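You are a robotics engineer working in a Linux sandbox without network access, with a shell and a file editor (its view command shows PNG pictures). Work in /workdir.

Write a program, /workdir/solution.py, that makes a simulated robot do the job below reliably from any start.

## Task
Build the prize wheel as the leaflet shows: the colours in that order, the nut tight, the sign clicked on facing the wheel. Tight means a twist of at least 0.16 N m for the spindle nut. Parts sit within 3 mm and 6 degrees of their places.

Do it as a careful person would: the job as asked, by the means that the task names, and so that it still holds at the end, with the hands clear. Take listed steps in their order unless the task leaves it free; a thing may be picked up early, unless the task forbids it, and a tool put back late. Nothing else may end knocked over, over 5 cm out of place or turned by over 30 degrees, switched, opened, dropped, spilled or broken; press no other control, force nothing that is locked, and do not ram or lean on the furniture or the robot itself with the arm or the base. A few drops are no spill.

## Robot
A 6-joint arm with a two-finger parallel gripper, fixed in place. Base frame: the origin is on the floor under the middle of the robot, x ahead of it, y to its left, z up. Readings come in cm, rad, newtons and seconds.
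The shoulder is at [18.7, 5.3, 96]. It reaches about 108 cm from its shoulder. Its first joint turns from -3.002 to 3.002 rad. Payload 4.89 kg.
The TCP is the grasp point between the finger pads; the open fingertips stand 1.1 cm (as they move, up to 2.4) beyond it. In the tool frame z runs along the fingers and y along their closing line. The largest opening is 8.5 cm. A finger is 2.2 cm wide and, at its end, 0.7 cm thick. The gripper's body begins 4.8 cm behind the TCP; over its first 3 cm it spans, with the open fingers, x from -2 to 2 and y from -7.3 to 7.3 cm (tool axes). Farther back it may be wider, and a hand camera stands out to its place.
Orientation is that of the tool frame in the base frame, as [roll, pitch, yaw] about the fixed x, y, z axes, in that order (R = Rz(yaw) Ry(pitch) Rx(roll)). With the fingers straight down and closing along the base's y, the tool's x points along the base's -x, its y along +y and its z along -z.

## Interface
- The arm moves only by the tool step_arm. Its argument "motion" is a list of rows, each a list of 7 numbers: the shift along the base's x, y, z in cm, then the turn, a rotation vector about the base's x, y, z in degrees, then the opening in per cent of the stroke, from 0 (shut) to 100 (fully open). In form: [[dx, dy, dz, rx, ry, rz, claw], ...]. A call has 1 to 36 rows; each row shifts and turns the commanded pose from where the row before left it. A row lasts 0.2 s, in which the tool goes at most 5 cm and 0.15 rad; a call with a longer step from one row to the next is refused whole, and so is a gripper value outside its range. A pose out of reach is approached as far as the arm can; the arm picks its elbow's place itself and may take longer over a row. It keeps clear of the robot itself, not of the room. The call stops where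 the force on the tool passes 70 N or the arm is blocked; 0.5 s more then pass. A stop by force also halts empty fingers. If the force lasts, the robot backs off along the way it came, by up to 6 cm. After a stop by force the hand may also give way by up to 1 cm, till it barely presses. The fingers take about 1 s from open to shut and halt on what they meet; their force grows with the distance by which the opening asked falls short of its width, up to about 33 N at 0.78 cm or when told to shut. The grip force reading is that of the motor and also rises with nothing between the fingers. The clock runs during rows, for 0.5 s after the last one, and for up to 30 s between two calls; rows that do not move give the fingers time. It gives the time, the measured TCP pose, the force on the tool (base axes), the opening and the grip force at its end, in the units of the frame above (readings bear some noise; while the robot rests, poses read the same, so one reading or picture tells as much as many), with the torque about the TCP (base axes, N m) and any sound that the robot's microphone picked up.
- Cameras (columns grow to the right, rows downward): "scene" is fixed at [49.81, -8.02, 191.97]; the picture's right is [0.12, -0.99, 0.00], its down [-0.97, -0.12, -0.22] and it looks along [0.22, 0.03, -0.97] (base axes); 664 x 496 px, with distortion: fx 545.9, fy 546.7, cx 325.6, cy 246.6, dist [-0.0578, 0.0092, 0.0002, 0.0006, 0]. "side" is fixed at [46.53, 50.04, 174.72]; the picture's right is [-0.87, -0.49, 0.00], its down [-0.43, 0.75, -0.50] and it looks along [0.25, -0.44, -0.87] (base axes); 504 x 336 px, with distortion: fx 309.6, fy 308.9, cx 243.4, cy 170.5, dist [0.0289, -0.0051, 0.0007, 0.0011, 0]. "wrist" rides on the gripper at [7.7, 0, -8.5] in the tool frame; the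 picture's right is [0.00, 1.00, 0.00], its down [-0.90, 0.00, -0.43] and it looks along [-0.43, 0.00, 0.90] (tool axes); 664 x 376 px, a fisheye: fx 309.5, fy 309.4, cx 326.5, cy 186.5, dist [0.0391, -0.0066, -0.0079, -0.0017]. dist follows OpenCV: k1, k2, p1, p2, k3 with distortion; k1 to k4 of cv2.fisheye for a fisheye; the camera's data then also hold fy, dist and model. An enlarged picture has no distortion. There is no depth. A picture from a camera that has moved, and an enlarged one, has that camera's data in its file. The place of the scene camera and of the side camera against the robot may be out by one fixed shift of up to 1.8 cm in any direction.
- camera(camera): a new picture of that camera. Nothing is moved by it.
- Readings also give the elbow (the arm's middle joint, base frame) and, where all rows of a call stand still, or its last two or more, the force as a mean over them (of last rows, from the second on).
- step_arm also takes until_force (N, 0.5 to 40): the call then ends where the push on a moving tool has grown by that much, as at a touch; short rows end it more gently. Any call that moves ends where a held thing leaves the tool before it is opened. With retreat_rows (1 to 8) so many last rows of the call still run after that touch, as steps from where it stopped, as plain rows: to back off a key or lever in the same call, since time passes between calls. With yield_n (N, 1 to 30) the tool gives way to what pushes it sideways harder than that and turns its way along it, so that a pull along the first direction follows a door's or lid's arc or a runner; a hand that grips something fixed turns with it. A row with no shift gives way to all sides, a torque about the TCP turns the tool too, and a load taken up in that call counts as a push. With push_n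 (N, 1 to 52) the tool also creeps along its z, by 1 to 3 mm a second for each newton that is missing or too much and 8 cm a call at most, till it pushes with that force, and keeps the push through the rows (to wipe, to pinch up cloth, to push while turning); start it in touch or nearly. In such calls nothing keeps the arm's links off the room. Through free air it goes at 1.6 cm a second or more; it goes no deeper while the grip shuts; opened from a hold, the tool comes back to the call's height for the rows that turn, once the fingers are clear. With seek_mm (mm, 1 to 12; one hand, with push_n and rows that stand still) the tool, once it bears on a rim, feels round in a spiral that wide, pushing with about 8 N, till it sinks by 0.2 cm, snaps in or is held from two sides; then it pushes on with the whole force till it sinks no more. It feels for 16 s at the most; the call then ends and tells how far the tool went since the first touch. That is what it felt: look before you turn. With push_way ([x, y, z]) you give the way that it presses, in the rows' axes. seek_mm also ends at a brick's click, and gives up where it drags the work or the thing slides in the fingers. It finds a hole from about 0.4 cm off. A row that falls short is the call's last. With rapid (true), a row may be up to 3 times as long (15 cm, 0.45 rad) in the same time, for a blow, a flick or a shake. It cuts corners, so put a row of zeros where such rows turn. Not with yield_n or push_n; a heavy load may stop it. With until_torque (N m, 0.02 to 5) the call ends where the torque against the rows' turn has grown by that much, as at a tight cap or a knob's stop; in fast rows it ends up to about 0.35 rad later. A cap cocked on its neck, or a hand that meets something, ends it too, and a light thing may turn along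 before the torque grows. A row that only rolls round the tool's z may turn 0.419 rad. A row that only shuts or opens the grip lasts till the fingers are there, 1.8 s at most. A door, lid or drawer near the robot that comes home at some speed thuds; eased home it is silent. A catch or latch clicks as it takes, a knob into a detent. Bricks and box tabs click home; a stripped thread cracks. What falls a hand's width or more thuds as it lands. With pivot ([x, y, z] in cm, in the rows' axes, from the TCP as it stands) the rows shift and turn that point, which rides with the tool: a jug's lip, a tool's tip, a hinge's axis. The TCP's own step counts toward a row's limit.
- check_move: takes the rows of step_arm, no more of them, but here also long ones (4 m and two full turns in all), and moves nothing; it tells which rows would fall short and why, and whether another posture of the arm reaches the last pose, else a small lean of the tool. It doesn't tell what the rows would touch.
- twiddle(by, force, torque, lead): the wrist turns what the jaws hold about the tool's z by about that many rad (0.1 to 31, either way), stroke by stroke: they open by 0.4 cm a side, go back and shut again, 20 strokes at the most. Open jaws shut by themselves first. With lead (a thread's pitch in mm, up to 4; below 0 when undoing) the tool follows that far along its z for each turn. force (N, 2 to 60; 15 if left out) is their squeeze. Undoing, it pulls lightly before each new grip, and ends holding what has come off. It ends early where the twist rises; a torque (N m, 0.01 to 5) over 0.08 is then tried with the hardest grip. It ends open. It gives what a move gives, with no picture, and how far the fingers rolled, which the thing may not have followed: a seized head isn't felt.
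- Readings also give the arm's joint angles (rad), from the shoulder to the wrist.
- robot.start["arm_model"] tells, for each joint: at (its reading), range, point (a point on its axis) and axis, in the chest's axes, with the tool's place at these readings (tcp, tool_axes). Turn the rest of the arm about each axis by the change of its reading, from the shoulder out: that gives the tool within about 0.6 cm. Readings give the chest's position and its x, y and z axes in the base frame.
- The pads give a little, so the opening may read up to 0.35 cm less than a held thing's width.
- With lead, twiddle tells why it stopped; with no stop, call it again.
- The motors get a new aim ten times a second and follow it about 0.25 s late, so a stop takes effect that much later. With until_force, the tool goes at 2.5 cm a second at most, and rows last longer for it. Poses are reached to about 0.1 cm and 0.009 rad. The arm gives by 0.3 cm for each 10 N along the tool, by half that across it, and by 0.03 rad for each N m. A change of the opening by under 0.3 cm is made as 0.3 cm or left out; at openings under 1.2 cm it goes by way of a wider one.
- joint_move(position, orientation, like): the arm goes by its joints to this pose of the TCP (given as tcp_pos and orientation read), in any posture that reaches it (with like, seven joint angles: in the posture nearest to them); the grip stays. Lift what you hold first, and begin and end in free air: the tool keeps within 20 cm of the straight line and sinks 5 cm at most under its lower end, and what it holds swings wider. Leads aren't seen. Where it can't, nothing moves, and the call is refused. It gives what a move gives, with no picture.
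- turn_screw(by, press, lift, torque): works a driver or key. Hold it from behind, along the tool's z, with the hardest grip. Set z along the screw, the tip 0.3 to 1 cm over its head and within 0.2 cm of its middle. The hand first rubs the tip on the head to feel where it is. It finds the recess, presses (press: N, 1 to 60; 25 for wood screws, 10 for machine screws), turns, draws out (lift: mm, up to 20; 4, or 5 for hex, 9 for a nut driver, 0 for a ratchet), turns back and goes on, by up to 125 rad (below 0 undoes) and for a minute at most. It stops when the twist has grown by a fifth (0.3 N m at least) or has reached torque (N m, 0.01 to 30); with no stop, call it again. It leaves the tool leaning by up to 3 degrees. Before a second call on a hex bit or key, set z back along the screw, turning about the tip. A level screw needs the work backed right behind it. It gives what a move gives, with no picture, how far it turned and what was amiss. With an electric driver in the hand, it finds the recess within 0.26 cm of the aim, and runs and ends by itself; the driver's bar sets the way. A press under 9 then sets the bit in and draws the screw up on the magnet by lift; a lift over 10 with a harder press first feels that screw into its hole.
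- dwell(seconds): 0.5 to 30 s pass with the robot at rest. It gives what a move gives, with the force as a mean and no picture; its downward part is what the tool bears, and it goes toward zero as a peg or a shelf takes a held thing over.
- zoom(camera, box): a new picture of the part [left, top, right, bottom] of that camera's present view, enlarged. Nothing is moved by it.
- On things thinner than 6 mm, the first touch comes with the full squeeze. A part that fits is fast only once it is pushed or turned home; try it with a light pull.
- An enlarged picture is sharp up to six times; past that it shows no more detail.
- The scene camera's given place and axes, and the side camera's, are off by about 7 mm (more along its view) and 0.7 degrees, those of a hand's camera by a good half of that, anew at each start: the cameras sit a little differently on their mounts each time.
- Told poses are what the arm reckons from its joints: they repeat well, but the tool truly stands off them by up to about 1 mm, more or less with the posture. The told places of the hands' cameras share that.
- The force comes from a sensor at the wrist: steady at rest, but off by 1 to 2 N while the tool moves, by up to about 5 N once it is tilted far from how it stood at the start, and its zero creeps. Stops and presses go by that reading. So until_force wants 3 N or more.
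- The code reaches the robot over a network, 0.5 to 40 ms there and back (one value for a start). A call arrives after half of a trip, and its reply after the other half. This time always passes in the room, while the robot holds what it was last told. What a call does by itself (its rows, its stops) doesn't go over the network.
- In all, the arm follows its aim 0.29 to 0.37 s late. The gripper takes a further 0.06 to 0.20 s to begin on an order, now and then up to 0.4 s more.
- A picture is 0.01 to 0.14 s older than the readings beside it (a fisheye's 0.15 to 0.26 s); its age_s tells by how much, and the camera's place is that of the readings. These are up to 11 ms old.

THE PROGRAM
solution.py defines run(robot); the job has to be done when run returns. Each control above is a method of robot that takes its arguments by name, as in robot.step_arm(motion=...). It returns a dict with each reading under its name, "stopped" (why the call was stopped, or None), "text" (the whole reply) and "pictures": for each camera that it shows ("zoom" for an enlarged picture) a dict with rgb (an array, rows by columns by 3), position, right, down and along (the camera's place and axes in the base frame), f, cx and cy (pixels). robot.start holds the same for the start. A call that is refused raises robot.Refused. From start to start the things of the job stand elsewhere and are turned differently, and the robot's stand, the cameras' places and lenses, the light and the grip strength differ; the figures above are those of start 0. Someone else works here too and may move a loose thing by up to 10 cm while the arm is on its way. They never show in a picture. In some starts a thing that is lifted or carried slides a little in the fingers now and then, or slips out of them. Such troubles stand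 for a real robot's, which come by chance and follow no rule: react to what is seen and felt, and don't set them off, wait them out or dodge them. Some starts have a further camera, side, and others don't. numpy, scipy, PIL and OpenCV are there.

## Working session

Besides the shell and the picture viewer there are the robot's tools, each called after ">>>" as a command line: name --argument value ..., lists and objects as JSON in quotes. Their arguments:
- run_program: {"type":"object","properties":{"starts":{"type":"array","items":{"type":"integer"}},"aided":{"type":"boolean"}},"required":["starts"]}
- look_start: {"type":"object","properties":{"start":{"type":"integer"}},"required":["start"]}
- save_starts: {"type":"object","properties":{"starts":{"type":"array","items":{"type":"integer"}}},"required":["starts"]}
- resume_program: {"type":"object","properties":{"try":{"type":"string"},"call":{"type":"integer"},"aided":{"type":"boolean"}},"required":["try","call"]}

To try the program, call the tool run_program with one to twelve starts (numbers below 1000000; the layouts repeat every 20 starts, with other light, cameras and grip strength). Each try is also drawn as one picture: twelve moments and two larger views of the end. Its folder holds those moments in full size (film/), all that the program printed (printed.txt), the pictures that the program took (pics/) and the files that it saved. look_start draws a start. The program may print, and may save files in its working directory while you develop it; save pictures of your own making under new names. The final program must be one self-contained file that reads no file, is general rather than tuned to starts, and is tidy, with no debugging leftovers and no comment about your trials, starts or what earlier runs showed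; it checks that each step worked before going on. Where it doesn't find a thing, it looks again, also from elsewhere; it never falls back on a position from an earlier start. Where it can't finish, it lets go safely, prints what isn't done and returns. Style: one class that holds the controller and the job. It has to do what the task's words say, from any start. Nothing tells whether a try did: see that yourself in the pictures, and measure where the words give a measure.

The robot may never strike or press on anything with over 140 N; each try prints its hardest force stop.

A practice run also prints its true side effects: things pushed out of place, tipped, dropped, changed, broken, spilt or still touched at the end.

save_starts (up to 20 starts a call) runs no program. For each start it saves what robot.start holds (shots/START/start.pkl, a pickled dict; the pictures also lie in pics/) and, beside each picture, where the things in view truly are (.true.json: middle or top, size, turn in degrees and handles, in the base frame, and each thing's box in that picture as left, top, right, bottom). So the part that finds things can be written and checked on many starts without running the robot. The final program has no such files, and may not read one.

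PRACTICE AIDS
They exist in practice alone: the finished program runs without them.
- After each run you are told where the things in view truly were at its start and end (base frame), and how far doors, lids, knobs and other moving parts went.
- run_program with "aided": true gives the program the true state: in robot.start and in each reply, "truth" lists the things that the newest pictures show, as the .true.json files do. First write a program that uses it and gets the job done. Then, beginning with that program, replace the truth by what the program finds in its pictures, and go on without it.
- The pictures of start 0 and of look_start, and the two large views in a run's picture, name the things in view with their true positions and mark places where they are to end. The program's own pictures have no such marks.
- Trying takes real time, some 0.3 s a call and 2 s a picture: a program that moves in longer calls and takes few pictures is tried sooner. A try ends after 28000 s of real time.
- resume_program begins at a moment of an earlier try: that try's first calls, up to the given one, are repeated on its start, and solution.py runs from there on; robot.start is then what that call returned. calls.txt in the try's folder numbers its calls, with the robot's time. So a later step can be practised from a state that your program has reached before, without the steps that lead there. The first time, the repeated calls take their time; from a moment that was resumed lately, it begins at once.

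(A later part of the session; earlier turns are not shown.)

```bash
cd /workdir && cp solution.py v/solution_056.py && rm -rf v/src_056 && cp -r src v/src_056 && sed -n 1,560p solution.py
```

```text
"""Builds the prize wheel that the leaflet shows.

Every part has a 3-D model whose edges are fitted to pictures. A part is found, gripped, measured
again in the fingers, put in its place under force control and then checked by camera.
Lengths are in cm, and poses are 4 x 4 matrices in the base frame unless their name says otherwise.
"""
import itertools

import cv2
import numpy as np
from scipy.optimize import least_squares, linear_sum_assignment
from scipy.spatial.transform import Rotation

X, Y, Z = np.eye(3)
FINGERS_DOWN = np.diag([-1.0, 1.0, -1.0, 1.0])


# ---------------------------------------------------------------- poses and solids

def frame(place=(0, 0, 0), turn=(0, 0, 0)):
    pose = np.eye(4)
    pose[:3, :3] = cv2.Rodrigues(np.array(turn, float))[0]
    pose[:3, 3] = place
    return pose


def turned(axis, degrees):
    return frame(turn=np.radians(degrees) * axis)


def inverse(pose):
    result = np.eye(4)
    result[:3, :3] = pose[:3, :3].T
    result[:3, 3] = -pose[:3, :3].T @ pose[:3, 3]
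    return result


def apply(pose, points):
    return np.asarray(points, float) @ pose[:3, :3].T + pose[:3, 3]


def shifted(pose, by):
    return frame(by) @ pose


def unit(vectors):
    return vectors / np.maximum(np.linalg.norm(vectors, axis=-1, keepdims=True), 1e-12)


def turn_between(first, second):
    """Rotation vector, in base axes, that takes the first pose's axes to the second's."""
    return Rotation.from_matrix(second[:3, :3] @ first[:3, :3].T).as_rotvec()


def angle(first, second):
    return np.degrees(np.arccos(np.clip(first @ second, -1, 1)))


def tilt(pose):
    return angle(pose[:3, 2], Z)


def heading(vector):
    return np.degrees(np.arctan2(vector[1], vector[0]))


def wrapped(degrees, period=360.0):
    return (degrees + period / 2) % period - period / 2


def nudged(pose, step, pivot):
    """The pose shifted by step[:3] and turned by step[3:] about the pivot."""
    return frame(pivot + step[:3], step[3:]) @ frame(-pivot) @ pose


def aligned(pose, direction, pivot):
    """The pose turned about the pivot, the shortest way, till its z axis has the direction."""
    turn = unit(np.cross(pose[:3, 2], direction)) * np.radians(angle(pose[:3, 2], direction))
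    return nudged(pose, np.r_[0, 0, 0, turn], pivot)


def circle(radius, sides=40, at=(0, 0)):
    a = np.arange(sides) * 2 * np.pi / sides
    return np.c_[np.cos(a), np.sin(a)] * radius + at


def rectangle(width, length, at=(0, 0)):
    return np.array([[-width, -length], [width, -length], [width, length], [-width, length]]) / 2 + at


def arc(radius, start, end, count):
    a = np.radians(np.linspace(start, end, count))
    return radius * np.c_[np.cos(a), np.sin(a)]


def prism(outline, low, high, step, rims=(0, 1), sides=True, solid=True, pose=np.eye(4)):
    """A convex prism: samples of its edges, and its faces as planes.

    An edge sample is a row of place, direction and the normals of the two faces that meet there;
    the normals are zero where the edge is sharp, and so shows from every side.
    """
    corners = np.asarray(outline, float)
    spans = np.roll(corners, -1, 0) - corners
    ends = np.r_[0, np.cumsum(np.linalg.norm(spans, axis=1))]
    along = np.c_[unit(spans), np.zeros(len(spans))]
    normals = np.cross(along, Z)
    count = max(12, int(ends[-1] / step))
    run = (np.arange(count) + 0.5) / count * ends[-1]
    side = np.searchsorted(ends, run) - 1
    rim = corners[side] + along[side, :2] * (run - ends[side])[:, None]
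    rows = [np.c_[rim, np.full(count, (low, high)[k]), along[side], np.zeros((count, 6))] for k in rims]
    if sides:
        count = max(1, int((high - low) / step))
        for k, corner in enumerate(corners):
            faces = np.r_[normals[k - 1], normals[k]] * (normals[k - 1] @ normals[k] > 0.85)
            rows += [np.r_[corner, low + (j + 0.5) / count * (high - low), Z, faces][None] for j in range(count)]
    hull = np.vstack([np.c_[corners, np.full(len(corners), z)] for z in (low, high)])
    planes = np.vstack([np.c_[normals, (normals[:, :2] * corners).sum(1)], [0, 0, 1, high], [0, 0, -1, -low]])
    middle = (hull.min(0) + hull.max(0)) / 2
    solids = [(planes, middle, np.linalg.norm(hull - middle, axis=1).max(), hull)] if solid else []
    return placed({'edges': np.vstack(rows + [np.zeros((0, 12))]), 'solids': solids}, pose)


def line(outline, height, step, pose=np.eye(4)):
    """The edge samples of a flat, closed line such as the rim of a hole."""
    return prism(outline, height, height, step, rims=(1,), sides=False, solid=False, pose=pose)


def placed_solids(solids, pose):
    result = []
    for planes, middle, radius, hull in solids:
        normals = planes[:, :3] @ pose[:3, :3].T
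        result.append((np.c_[normals, planes[:, 3] + normals @ pose[:3, 3]], apply(pose, middle), radius,
                       apply(pose, hull)))
    return result


def placed(shape, pose):
    """The shape's edges and solids, moved to the pose."""
    edges = (shape['edges'].reshape(-1, 3) @ pose[:3, :3].T).reshape(-1, 12)
    edges[:, :3] += pose[:3, 3]
    return {'edges': edges, 'solids': placed_solids(shape['solids'], pose)}


def joined(*pieces, **traits):
    """One shape made of the pieces, with its corner points, middle and radius."""
    solids = [solid for piece in pieces for solid in piece['solids']]
    hull = np.vstack([solid[3] for solid in solids])
    middle = (hull.min(0) + hull.max(0)) / 2
    return dict(edges=np.vstack([piece['edges'] for piece in pieces]), solids=solids, hull=hull, middle=middle,
                radius=np.linalg.norm(hull - middle, axis=1).max(), **traits)


def distances(points, solids, within):
    """How far each point is from the nearest solid (a lower bound); 'within' where it is farther."""
    result = np.full(len(points), float(within))
    if solids:
        middles, radii = np.array([s[1] for s in solids]), np.array([s[2] for s in solids])
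        rough = np.linalg.norm(points[:, None] - middles, axis=2) - radii
        for k in np.flatnonzero((rough < within).any(0)):
            planes = solids[k][0]
            result = np.minimum(result, np.maximum((points @ planes[:, :3].T - planes[:, 3]).max(1), rough[:, k]))
    return result


def ray_misses(points, eye, middles):
    """How far the lines of sight from the eye to the points pass from each of the middles."""
    rays, offsets = points - eye, middles - eye
    lengths = np.linalg.norm(rays, axis=1, keepdims=True)
    along = rays / lengths @ offsets.T
    near = np.clip(along, 0, lengths)
    return np.sqrt(np.maximum((offsets ** 2).sum(1) - 2 * along * near + near ** 2, 0))


def hidden(points, eye, solids, balls=None):
    """Which points lie behind one of the solids or balls, seen from the eye."""
    result = np.zeros(len(points), bool)
    if balls is not None:
        result |= (ray_misses(points, eye, balls[:, :3]) < balls[:, 3] + 0.12).any(1)
    if solids:
        near = ray_misses(points, eye, np.array([s[1] for s in solids])) < [s[2] for s in solids]
        for k in np.flatnonzero(near.any(0)):
            planes, rows = solids[k][0], np.flatnonzero(near[:, k] & ~result)
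            height = points[rows] @ planes[:, :3].T - planes[:, 3] + 0.03
            drop = height - (planes[:, :3] @ eye - planes[:, 3] + 0.03)
            crossing = height / np.where(np.abs(drop) < 1e-9, 1e-9, drop)
            enters = np.where(drop > -1e-9, crossing, 0).max(1, initial=0)
            result[rows] = enters < np.where(drop <= -1e-9, crossing, 1).min(1, initial=1)
    return result


# ---------------------------------------------------------------- the kit and the hand

# Each part's own frame stands as it does in the finished wheel: z up, y from the spindle to the post.
# rests: the turns in which a part can lie. period: the turn about z after which it looks the same.
# spots: points on its surface that show its colour. yaws: the headings to try, if not all.
# sure: the score from which it counts as seen, if not the usual one.
UPRIGHT = np.eye(4)
RIM = joined(prism(circle(10.0, 96), 0, 1.12, 0.5, rims=(), sides=False), line(circle(10.0, 96), 1.17, 0.4),
             line(circle(9.58, 96), 1.17, 0.5))
PEG = joined(prism(circle(0.594, 24, (0, 7.81)), 0.79, 2.63, 0.15, rims=(0,)),
             line(circle(0.44, 24, (0, 7.81)), 2.77, 0.06))
COVER_FACES = joined(prism(circle(2.494, 64), 0, 2.0, 1, rims=(), sides=False), line(circle(0.63), 2.0, 0.08),
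                     line(circle(2.18), 0, 0.2))
SHAPES = {
    'foot': joined(
        prism(np.vstack([arc(8.36, 136.3, 403.7, 50), [[1.96, 14.15], [-1.96, 14.15]]]), 0, 1.25, 0.4, sides=False),
        prism(circle(0.59, 24), 1.25, 6.42, 0.15), prism(circle(0.4, 24), 6.6, 7.7, 0.1, rims=()),
        line(circle(0.29), 7.82, 0.15), prism(rectangle(2.78, 2.78, (0, 12.34)), 1.25, 3.22, 0.2),
        line(rectangle(1.65, 1.65, (0, 12.34)), 3.22, 0.2),
        rests=[UPRIGHT], period=360, sure=0.42,
        spots=np.c_[np.vstack([circle(5.0, 12), [(x, y) for x in (-2.3, 2.3) for y in (11, 12)]]), np.full(16, 1.25)]),
    'wheel': joined(
        RIM, prism(circle(1.6), 1.12, 2.97, 0.2, rims=(1,)), line(circle(0.61), 2.97, 0.15),
        *[line(rectangle(0.24, 7.6, (0, 5.6)), 1.12, 0.5, turned(Z, 22.5 + 45 * k)) for k in range(8)],
        rests=[UPRIGHT], period=45, spots=np.c_[circle(6.0, 8), np.full(8, 1.13)]),
    'collar': joined(
        prism(circle(1.594), 0, 1.6, 0.1), line(circle(0.63), 0, 0.1), line(circle(0.63), 1.6, 0.1),
        rests=[UPRIGHT, turned(X, 90)], period=0,
        spots=np.vstack([np.c_[circle(r, 12), np.full(12, z)] for r, z in ((1.1, 0), (1.6, 0.8), (1.1, 1.6))])),
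    'cover': joined(
        COVER_FACES, prism(circle(2.494, 64), 0, 2.0, 0.14, solid=False),
        rests=[UPRIGHT, turned(X, 90)], period=0,
        spots=np.vstack([np.c_[circle(r, 12), np.full(12, z)] for r, z in ((1.6, 0), (2.5, 1.0), (1.6, 2.0))])),
    'nut': joined(
        prism(circle(1.402, 12), 0.4, 1.5, 0.08), prism(circle(0.8, 24), 0, 0.4, 0.08, rims=(0,)),
        line(circle(0.43), 0, 0.08), line(circle(0.43), 1.5, 0.08),
        rests=[UPRIGHT, turned(X, 90) @ turned(Z, 15)], period=30,
        spots=np.vstack([np.c_[circle(r, 12), np.full(12, z)] for r, z in ((1.1, 0.4), (1.4, 0.95), (0.9, 1.5))])),
    'post': joined(
        prism(rectangle(1.555, 1.555), 0, 5.97, 0.15), prism(rectangle(0.957, 0.957), 5.97, 8.55, 0.1),
        line(rectangle(1.555, 1.555), 0, 0.07),
        rests=[UPRIGHT, turned(X, 90)], period=90,
        spots=np.vstack([np.c_[circle(0.79, 4), np.full(4, z)] for z in (2.5, 4.0, 5.5)] + [8.55 * Z])),
    'arrow': joined(
        prism(rectangle(2.42, 2.42), 0, 1.17, 0.12), line(rectangle(1.05, 1.05), 1.17, 0.1),
        prism([[0, -5.145], [1.197, -1.21], [-1.197, -1.21]], 0, 1.15, 0.12),
        rests=[UPRIGHT], period=360,
        spots=np.array([[x, y, z] for x, y in ((-0.85, 0), (0.85, 0), (0, 0.85), (0, -1.8), (0, -2.6), (0, -3.4))
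                        for z in (0, 1.17)])),
    'sign': joined(
        prism(rectangle(2.42, 2.42), 0.02, 1.97, 0.15), prism(rectangle(6.945, 0.555), 2.0, 5.95, 0.15),
        rests=[UPRIGHT, turned(X, 103), turned(X, 125)], period=180,
        spots=np.array([[x, y, z] for x in (-2.9, 2.9) for y, z in ((-0.28, 2.5), (0.28, 2.5), (0, 5.95))]
                       + [[x, y, z] for x in (-0.6, 0.6)
                          for y, z in ((-1.21, 1), (1.21, 1), (-0.8, 1.97), (0.8, 1.97))])),
    'wedge': joined(
        prism(np.vstack([[[-0.553, 1.85], [0.553, 1.85]], arc(9.38, 68.7, 111.3, 12)]), 0, 0.79, 0.15), PEG,
        rests=[UPRIGHT], period=360,
        spots=np.array([[x * side, y, z] for x, y in ((0.3, 2.6), (0.5, 3.4), (0.3, 4.2), (2.2, 7.6), (2.5, 8.3),
                                                      (1.6, 8.5)) for side in (-1, 1) for z in (0, 0.79)])),
    'board': joined(prism(rectangle(29.8, 23.85), 0, 0.9, 0.5, rims=(1,), sides=False),
                    rests=[UPRIGHT], period=180, yaws=range(-90, 90, 3),
                    spots=np.array([[x, y, 0.9] for x in np.linspace(-13.5, 13.5, 6) for y in (-10.7, 10.7)])),
    'leaflet': joined(
        prism(rectangle(41.6, 30.0, (0, 15.0)), -0.3, 0, 0.8, rims=(1,), sides=False),
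        *[line(rectangle(9.9, 8.6, (x, y)), 0, 1.2) for x in (-15.0, -4.97, 5.07, 15.1) for y in (5.1, 13.85, 22.6)],
        line(circle(2.84, at=(15.2, 3.96)), 0, 0.3),
        rests=[turned(X, 60.75)], period=360, yaws=range(-126, -53, 3),
        spots=np.array([[x, y, 0] for x in (-19.2, -9.2, 0.9, 10.9) for y in (1.5, 10.3, 19.0)])),
}
POST_HOLDER, SIGN_PEG = np.array([-8.5, -9.75, 0.9]), np.array([13.25, 8.4, 0.9])
RACK = (prism(rectangle(2.75, 2.75, POST_HOLDER[:2]), 0.9, 2.45, 1)['solids']
        + prism(circle(0.5, 8, SIGN_PEG[:2]), 0.9, 2.3, 1)['solids'])
LEAFLET_PROP = prism([[-0.5, 30.0], [-0.5, 0.0], [26.0, 14.6]], -21, 21, 9, pose=turned(Y, 90))['solids']
COLOUR_DISC = np.array([15.2, 3.96, 0])

WEDGES = ('red', 'orange', 'yellow', 'green', 'blue', 'pink', 'white', 'black')
TILES = list(itertools.product((48, 72, 96), range(-60, 61, 24)))
LEAFLET_TILES = list(itertools.product(range(76, 120, 12), range(-36, 37, 12)))
VIEW_PAIRS = (((-12, 0), (18, 0)), ((15, 80), (-12, 0)), ((15, -80), (-12, 0)), ((18, 0), (15, 80)))
CALIBRATION_VIEWS = ((-12, 0, 0), (-12, 0, -15), (-12, 0, 15), (18, 0, 0), (12, -75, 0), (-25, -80, 0), (-25, 80, 0),
                     (12, 75, 0))
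BOARDS = ('wheel board', 'wedge board')
STROKE, FINGER_WIDTH = 8.5, 2.2

# Colours in the terms of tone(), then the spreads of hue and of lightness; metal mirrors what is near it.
TONES = {
    'red': (0.30, 0.155, -0.6, 0.035, 0.4), 'orange': (0.26, 0.26, -0.43, 0.035, 0.4),
    'yellow': (0.075, 0.275, -0.17, 0.035, 0.4), 'green': (-0.21, 0.065, -0.74, 0.04, 0.4),
    'blue': (-0.08, -0.26, -0.57, 0.04, 0.4), 'pink': (0.155, 0.015, -0.16, 0.035, 0.4),
    'white': (0.01, 0.015, 0.1, 0.03, 0.3), 'black': (0, -0.01, -1.1, 0.03, 0.4),
    'foot': (0, -0.01, -1.0, 0.03, 0.3), 'wheel': (0, 0, 0, 0.03, 0.3), 'nut': (0, 0, -1.15, 0.03, 0.4),
    'collar': (0.105, 0.29, -0.45, 0.04, 0.7), 'cover': (0, 0.01, -0.3, 0.06, 1.5),
    'post': (0.02, 0.04, -0.3, 0.05, 1.0), 'arrow': (0.34, 0.18, -0.65, 0.04, 0.4),
    'sign': (0.085, 0.32, -0.33, 0.04, 0.6), 'board': (0.07, 0.125, -0.26, 0.04, 0.4),
    'leaflet': (0.01, 0.02, -0.12, 0.04, 0.5),
}


def kind(name):
    return 'wedge' if name in WEDGES else name.split()[-1]


def shape_of(name):
    return SHAPES[kind(name)]


def fingertip(gap):
    """How far the fingertips stand beyond the TCP at this opening."""
    return float(np.interp(gap, (0, 2.1, 3.46, 5.13, 6.84, 8.5), (2.42, 2.39, 2.29, 2.05, 1.69, 1.1)))


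def hand_balls(gap):
    """The hand as balls (x, y, z, radius) in the tool frame."""
    tip, half = fingertip(gap), gap / 2
    balls = [(x, side * (half + 0.35), tip - back, 0.35) for back in np.arange(0.35, 3.7, 0.55)
             for x in (-0.75, -0.25, 0.25, 0.75) for side in (-1, 1)]
    for side in (-1, 1):
        balls += [(x, side * (half + out), tip - back, radius) for x in (-0.45, 0.45)
                  for out, back, radius in ((0.6, 1.9, 0.55), (0.8, 2.7, 0.7), (1.1, 3.6, 0.9), (1.4, 4.7, 1.2))]
        balls += [(0, side * (half + 1.5), tip - 6.0, 1.7), (0, side * (half / 2 + 3.0), -6.4, 2.1),
                  (0, side * 4.8, -8.6, 2.4), (0, side * 2.0, -6.9, 2.2)]
    balls += [(x, side * (half + out), tip, 0) for x in (-1.1, 1.1) for out in (0, 0.7) for side in (-1, 1)]
    balls += [(0, 0, -9.5, 4.0), (0, 0, -14.0, 4.6), (0, 0, -19.0, 4.8)]
    return np.array(balls)


CAMERA_BALLS = np.array([(x, y, z, 2.0) for x, z in ((8.5, -9.6), (5.5, -11.0)) for y in (-2.6, 0, 2.6)])


def grips(point, width, depth, turns, swings=(0, 12, 24, 36, 48, 56), rises=(0, 0.25), price=0.0, hold=UPRIGHT):
    """Ways to hold a part, as (price, tool pose in the part's frame, opening).

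    The fingers come down the z of 'hold', close along its y across the point and reach 'depth' below it.
    They are turned about that z, and swung about the closing line through their lower corner.
    """
    result = []
    for turn, swing, rise in itertools.product(turns, {*swings, *(-np.array(swings))}, rises):
        corner = np.copysign(FINGER_WIDTH / 2, swing) * X
        place = corner * np.cos(np.radians(swing)) ** 2 + (rise - depth) * Z
        pose = (frame(point) @ hold @ turned(Z, turn) @ frame(place) @ turned(Y, swing)
                @ frame(fingertip(width) * Z - corner) @ FINGERS_DOWN)
        result.append((price + abs(swing) / 25 + 2 * rise, pose, width))
    return result


def spares(shape, grip):
    """Whether the opened fingers keep off the part."""
    balls = hand_balls(grip[2] + 1)
    return (distances(apply(grip[1], balls[:, :3]), shape['solids'], 9) - balls[:, 3]).min() > 0.25


def fallen_grips(height, width, depth, turns, lean, **options):
    """Makeshift grips across the axis of a part that lies with this lean."""
    return [grip for turn in turns for grip in grips((0, 0, height), width, depth, (90, 270), price=MAKESHIFT,
                                                     hold=turned(Z, turn) @ turned(X, lean), **options)]


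def flat_grips(point, thickness, turn):
    """Makeshift grips on the two faces of a flat part, from the edge that the turn leads to."""
    return grips(point, thickness, 0.6, (0, 180), (0, 20, 40), (0, 0.7), MAKESHIFT + 3, turned(Z, turn) @ turned(X, 90))


# A grip with this price or more will do for carrying a part, but not for fitting it.
MAKESHIFT = 2.0
GRIPS = {
    'collar': (grips((0, 0, 0.8), 3.2, 0.5, range(0, 360, 15), rises=(0, 0.25, 0.55))
               + fallen_grips(0.8, 3.2, 0.8, range(0, 360, 30), 90, swings=(0, 20, 40))),
    'wheel': grips((0, 0, 2.2), 3.2, 0.8, range(0, 360, 15), swings=(0, 12, 24)),
    'wedge': ([grip for turn in range(-180, 180, 15)
               for grip in grips((0, 7.81, 1.9), 1.19, 0.8, [90 + turn], price=abs(turn) / 200)]
              + flat_grips((1.85, 6.8, 0.4), 0.79, 67.5) + flat_grips((-1.85, 6.8, 0.4), 0.79, -67.5)
              + grips((0, 8.74, 0.4), 6.8, 1.0, (90, 270), rises=(0,), price=MAKESHIFT + 3, hold=turned(X, -90))),
    'cover': (grips((0, 0, 1.0), 5.0, 0.6, range(0, 360, 15))
              + fallen_grips(1.0, 5.0, 0.8, range(0, 360, 30), 90, swings=(0, 20, 40))
              + fallen_grips(1.0, 5.0, 0.6, range(0, 180, 30), 180)),
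    'nut': (grips((0, 0, 0.95), 2.71, 0.55, range(15, 360, 30), swings=(0,), rises=(0, 0.15))
            + grips((0, 0, 0.95), 2.71, 0.7, range(15, 360, 30), swings=(12, 24, 36, 48, 56), price=MAKESHIFT)
            + fallen_grips(0.95, 2.71, 0.7, range(15, 360, 30), 90, swings=(0, 20, 40))
            + fallen_grips(0.95, 2.71, 0.35, range(15, 180, 30), 180)),
    'post': (grips((0, 0, 4.8), 1.56, 1.0, range(0, 360, 90), swings=(0, 12, 24, 36), rises=(0,))
             + [grip for height in (3.5, 4.8, 1.4)
                for grip in fallen_grips(height, 1.56, 0.55, range(0, 360, 90), 90, rises=(0, 0.25, 0.8))]),
    'arrow': (grips((0, 0, 0.6), 2.42, 0.35, (90, 270))
              + flat_grips((0, 0, 0.6), 1.17, 90) + flat_grips((0, 0, 0.6), 1.17, -90)),
    'sign': (grips((0, 0, 4.6), 0.56, 1.0, (0, 180), swings=(0, 12, 24), rises=(0,))
             + [grip for side in (-1, 1) for height, width, depth, price in
                ((3.2, 6.95, 0.7, 0), (2.5, 6.95, 0.7, 1), (0.6, 2.42, 0.5, 0), (0.2, 2.42, 0, 1))
                for grip in grips((0, 0, height), width, depth, (90, 270), range(0, 61, 10), price=MAKESHIFT + price,
                                  hold=turned(X, 90 * side)) if spares(SHAPES['sign'], grip)]
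             + [grip for side in (-1, 1) for grip in grips((0, 0.47 * side, 2.98), 6.1, 0.35, (0, 180), rises=(0,),
                                                           price=MAKESHIFT + 4, hold=turned(X, 103 * side))]),
}

# The turns in which a part is put down between two grips, each stage one step farther from upright.
# A flat part is leaned on its edge so that it falls the right way up.
STAGES = {
    'collar': [[turned(X, 90)]], 'wheel': [], 'post': [[turned(X, 90)]], 'sign': [[turned(X, 103)]],
    'cover': [[turned(X, 90)], [turned(X, 180)]], 'nut': [[turned(X, 90) @ turned(Z, 15)], [turned(X, 180)]],
    'wedge': [[turned(X, 65), *(turned(Y, 60 * side) @ turned(Z, 22.5 * side) for side in (-1, 1))],
              [turned(Y, 90 * side) @ turned(Z, 22.5 * side) for side in (-1, 1)]],
    'arrow': [[turned(Y, 55 * side) for side in (-1, 1)]],
}

# For each part: what carries it, its place there, how far it slides in, and the push (N) that takes it home.
SEATS = {
    'collar': ('foot', (0, 0, 1.2), 6.6, 10), 'wheel': ('foot', (0, 0, 2.8), 5.0, 10),
    'wedge': ('wheel', (0, 0, 0.6), 0.6, 0), 'cover': ('foot', (0, 0, 4.4), 3.4, 10),
    'nut': ('foot', (0, 0, 6.6), 1.2, 8), 'post': ('foot', (0, 12.34, 1.2), 2.0, 12),
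    'arrow': ('post', (0, 0, 6.0), 2.6, 10), 'sign': ('post', (0, 0, 7.2), 1.4, 10),
}
# For each carrier: its freedom in a fit, and the turns from which fits start.
PLAY = {'foot': ((0.3, 0.002, 0.02, 3), range(-8, 9, 2)), 'wheel': ((0.2, 0.02, 0.5, 6), np.arange(-22.5, 22.5, 4.5)),
        'post': ((0.05, 0.003, 0.03, 0.5), [0])}
ON_SPINDLE = ('collar', 'wheel', 'cover', 'nut')
THREAD, PITCH_MM, NUT_TWIST = 0.75, 1.25, 0.3
POCKET_PLAY = 0.03
DITHERS = ((0, 0), (0, -0.1), (0, 0.1), (0.1, 0), (-0.1, 0))
CLICK_PUSHES = (27, 38)


# ---------------------------------------------------------------- pictures

def make_view(picture, camera, white, balls=None):
    """An enlarged picture with the camera's pose, the colour of the bare table and the hand in it."""
    return dict(image=cv2.GaussianBlur(picture['rgb'].astype(np.float32), (0, 0), 0.8), f=picture['f'],
                centre=np.array([picture['cx'], picture['cy']]), camera=camera, white=white, balls=balls)


def camera_pose(picture):
    pose = np.eye(4)
    axes = np.c_[picture['right'], picture['down'], picture['along']]
    pose[:3, :3], pose[:3, 3] = Rotation.from_matrix(axes).as_matrix(), picture['position']
    return pose


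def project(view, points):
    local = (points - view['camera'][:3, 3]) @ view['camera'][:3, :3]
    return local[..., :2] / np.maximum(local[..., 2:], 0.1) * view['f'] + view['centre']


def inside(view, pixels, margin=3):
    return ((pixels > margin) & (pixels < np.array(view['image'].shape[1::-1]) - 1 - margin)).all(-1)


def sample(image, pixels):
    pixels = pixels.astype(np.float32)
    return cv2.remap(image, pixels[..., 0], pixels[..., 1], cv2.INTER_LINEAR, borderMode=cv2.BORDER_REPLICATE)


def seen_edges(shape, pose, view, others=(), whole=False):
    """Places and directions of the edge samples that the view should show."""
    eye, edges = view['camera'][:3, 3], shape['edges']
    own_eye = apply(inverse(pose), eye)
    sight = own_eye - edges[:, :3]
    edges = edges[(sight * edges[:, 6:9]).sum(1) * (sight * edges[:, 9:]).sum(1) <= 0]
    edges = edges[~hidden(edges[:, :3], own_eye, shape['solids'])]
    points, directions = apply(pose, edges[:, :3]), edges[:, 3:6] @ pose[:3, :3].T
    if whole:
        return points, directions
    shown = inside(view, project(view, points)) & ~hidden(points, eye, others, view['balls'])
    return points[shown], directions[shown]


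def steps_across(view, pixels, normals, reach):
    """Offsets and strengths (0 to 1) of the four clearest steps of colour on each line."""
    offsets = np.arange(-reach - 2, reach + 3)
    lines = pixels[:, None] + offsets[:, None] * normals[:, None]
    sideways = normals[:, None, ::-1] * [1, -1]
    profile = np.mean([sample(view['image'], lines + k * sideways) for k in (-4, -2, 0, 2, 4)], 0) + 12
    slope = np.linalg.norm(profile[:, 2:] - profile[:, :-2], axis=2)
    contrast = slope[:, 1:-1] / np.linalg.norm(cv2.blur(profile, (5, 1))[:, 2:-2], axis=2)
    peaks = contrast * ((slope[:, 1:-1] >= slope[:, :-2]) & (slope[:, 1:-1] > slope[:, 2:]))
    best, rows = np.argsort(-peaks, axis=1)[:, :4], np.arange(len(pixels))[:, None]
    before, top, after = (slope[rows, best + k] for k in range(3))
    exact = np.clip(0.5 * (before - after) / np.minimum(before - 2 * top + after, -1e-6), -0.5, 0.5)
    return best - reach + exact, np.clip((peaks[rows, best] - 0.012) / 0.05, 0, 1)


def measure_edges(shape, pose, view, others, pivot, blur):
    """For each edge sample in view: how a step of the pose moves it, and the picture's edges near it."""
    points, directions = seen_edges(shape, pose, view, others)
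    if len(points) < 8:
        return None
    pixels = project(view, points)
    normals = unit(project(view, points + 0.01 * directions) - pixels)[:, ::-1] * [1, -1]
    axes = view['camera'][:3, :3]
    scales = view['f'] / ((points - view['camera'][:3, 3]) @ axes[:, 2])
    slant = -(normals * (pixels - view['centre'])).sum(1) / view['f']
    gradient = np.c_[normals, slant] @ axes.T * scales[:, None]
    scale = np.median(scales)
    width = max(blur * scale, 0.8)
    offsets, strengths = steps_across(view, pixels, normals, int(2.5 * width) + 3)
    return np.c_[gradient, np.cross(points - pivot, gradient)], offsets, strengths, width, scale


def fit(shape, pose, views, freedom, blur=0.2, others=()):
    """Fits a shape's edges to the views, from a pose about twice 'blur' off at most.

    freedom: how far the pose may be off sideways, in height (cm), in tilt and in turn (degrees).
    Returns the pose, the share of its edges that each view confirms, and the fit's information matrix.
    """
    side, height, lean, turn = freedom
    prior = np.diag(np.r_[side, side, height, np.radians([lean, lean, turn])] ** -2.0)
    total, information = np.zeros(6), prior
    for blur in np.geomspace(blur, 0.02, 2 + int(2.2 * np.log(blur / 0.02))):
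        pivot = apply(pose, shape['middle'])
        measured = [measure_edges(shape, pose, view, others, pivot, blur) for view in views]
        step = np.zeros(6)
        for _ in range(6):
            information, pull = prior.copy(), -prior @ total
            for jacobian, offsets, strengths, width, scale in filter(None, measured):
                weights = strengths * np.exp(-0.5 * ((offsets - (jacobian @ step)[:, None]) / width) ** 2)
                weights /= (weights.sum(1, keepdims=True) + 0.15) * ((0.04 * scale) ** 2 + width ** 2)
                information += jacobian.T @ (jacobian * weights.sum(1)[:, None])
                pull += jacobian.T @ (weights * offsets).sum(1)
            step = np.linalg.solve(information, pull)
        pose, total = nudged(pose, step, pivot), total + step
    support = np.zeros(len(views))
    for k, found in enumerate(measured):
        if found:
            jacobian, offsets, strengths, _, scale = found
            close = np.exp(-0.5 * ((offsets - (jacobian @ step)[:, None]) / max(0.035 * scale, 1.0)) ** 2)
            support[k] = (np.sqrt(strengths) * close).max(1).sum() / max(len(offsets), 40)
    return pose, support, information


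def tone(rgb, white):
    """Colour as red against green, yellow against blue, and lightness, all against the bare table."""
    red, green, blue = np.moveaxis((rgb + 4.0) / (white + 4.0), -1, 0)
    total = red + green + blue
    return np.stack([(red - green) / total, (red + green - 2 * blue) / total / 2, np.log(total / 3)], -1)


def unlikeness(name, rgb, white):
    """How unlike the named thing's colour these are, in squared spreads. Saturation counts for little."""
    *hue, lightness, hue_spread, spread = TONES[name.split()[-1]]
    tones, hue = tone(rgb, white), np.array(hue)
    strength = np.clip(tones[..., :2] @ hue / (hue @ hue + 1e-9), 0.7, 1.4)
    off = np.linalg.norm(tones[..., :2] - strength[..., None] * hue, axis=-1)
    return (off / hue_spread) ** 2 + ((tones[..., 2] - lightness) / spread) ** 2


def colour_at(view, points):
    """The median colour of the view at these points."""
    return np.median(sample(view['image'], project(view, points)[None])[0], axis=0)


def shown_spots(shape, pose, eye):
    """The shape's colour spots that can be seen from the eye, weighted by how squarely they face it."""
    spots, solids, own_eye = shape['spots'], shape['solids'], apply(inverse(pose), eye)
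    normals = unit(np.transpose([distances(spots + step, solids, 1) - distances(spots - step, solids, 1)
                                 for step in 0.05 * np.eye(3)]))
    weights = np.maximum((normals * unit(own_eye - spots)).sum(1), 0) ** 2 * ~hidden(spots, own_eye, solids)
    return apply(pose, spots), weights


def colour_match(name, pose, view, others=()):
    """From 0 to 1, how well the view shows the named thing's colour at this pose."""
    eye = view['camera'][:3, 3]
    spots, weights = shown_spots(shape_of(name), pose, eye)
    pixels = project(view, spots)
    weights = weights * (inside(view, pixels) & ~hidden(spots, eye, others, view['balls']))
    if view['white'] is None:
        return 1.0
    if weights.sum() < 0.1:
        return 0.6
    off = unlikeness(name, sample(view['image'], pixels[None])[0], view['white'])
    return min(1.0, 1.15 * np.average(1 / (1 + (off / 7) ** 2), weights=weights))
```

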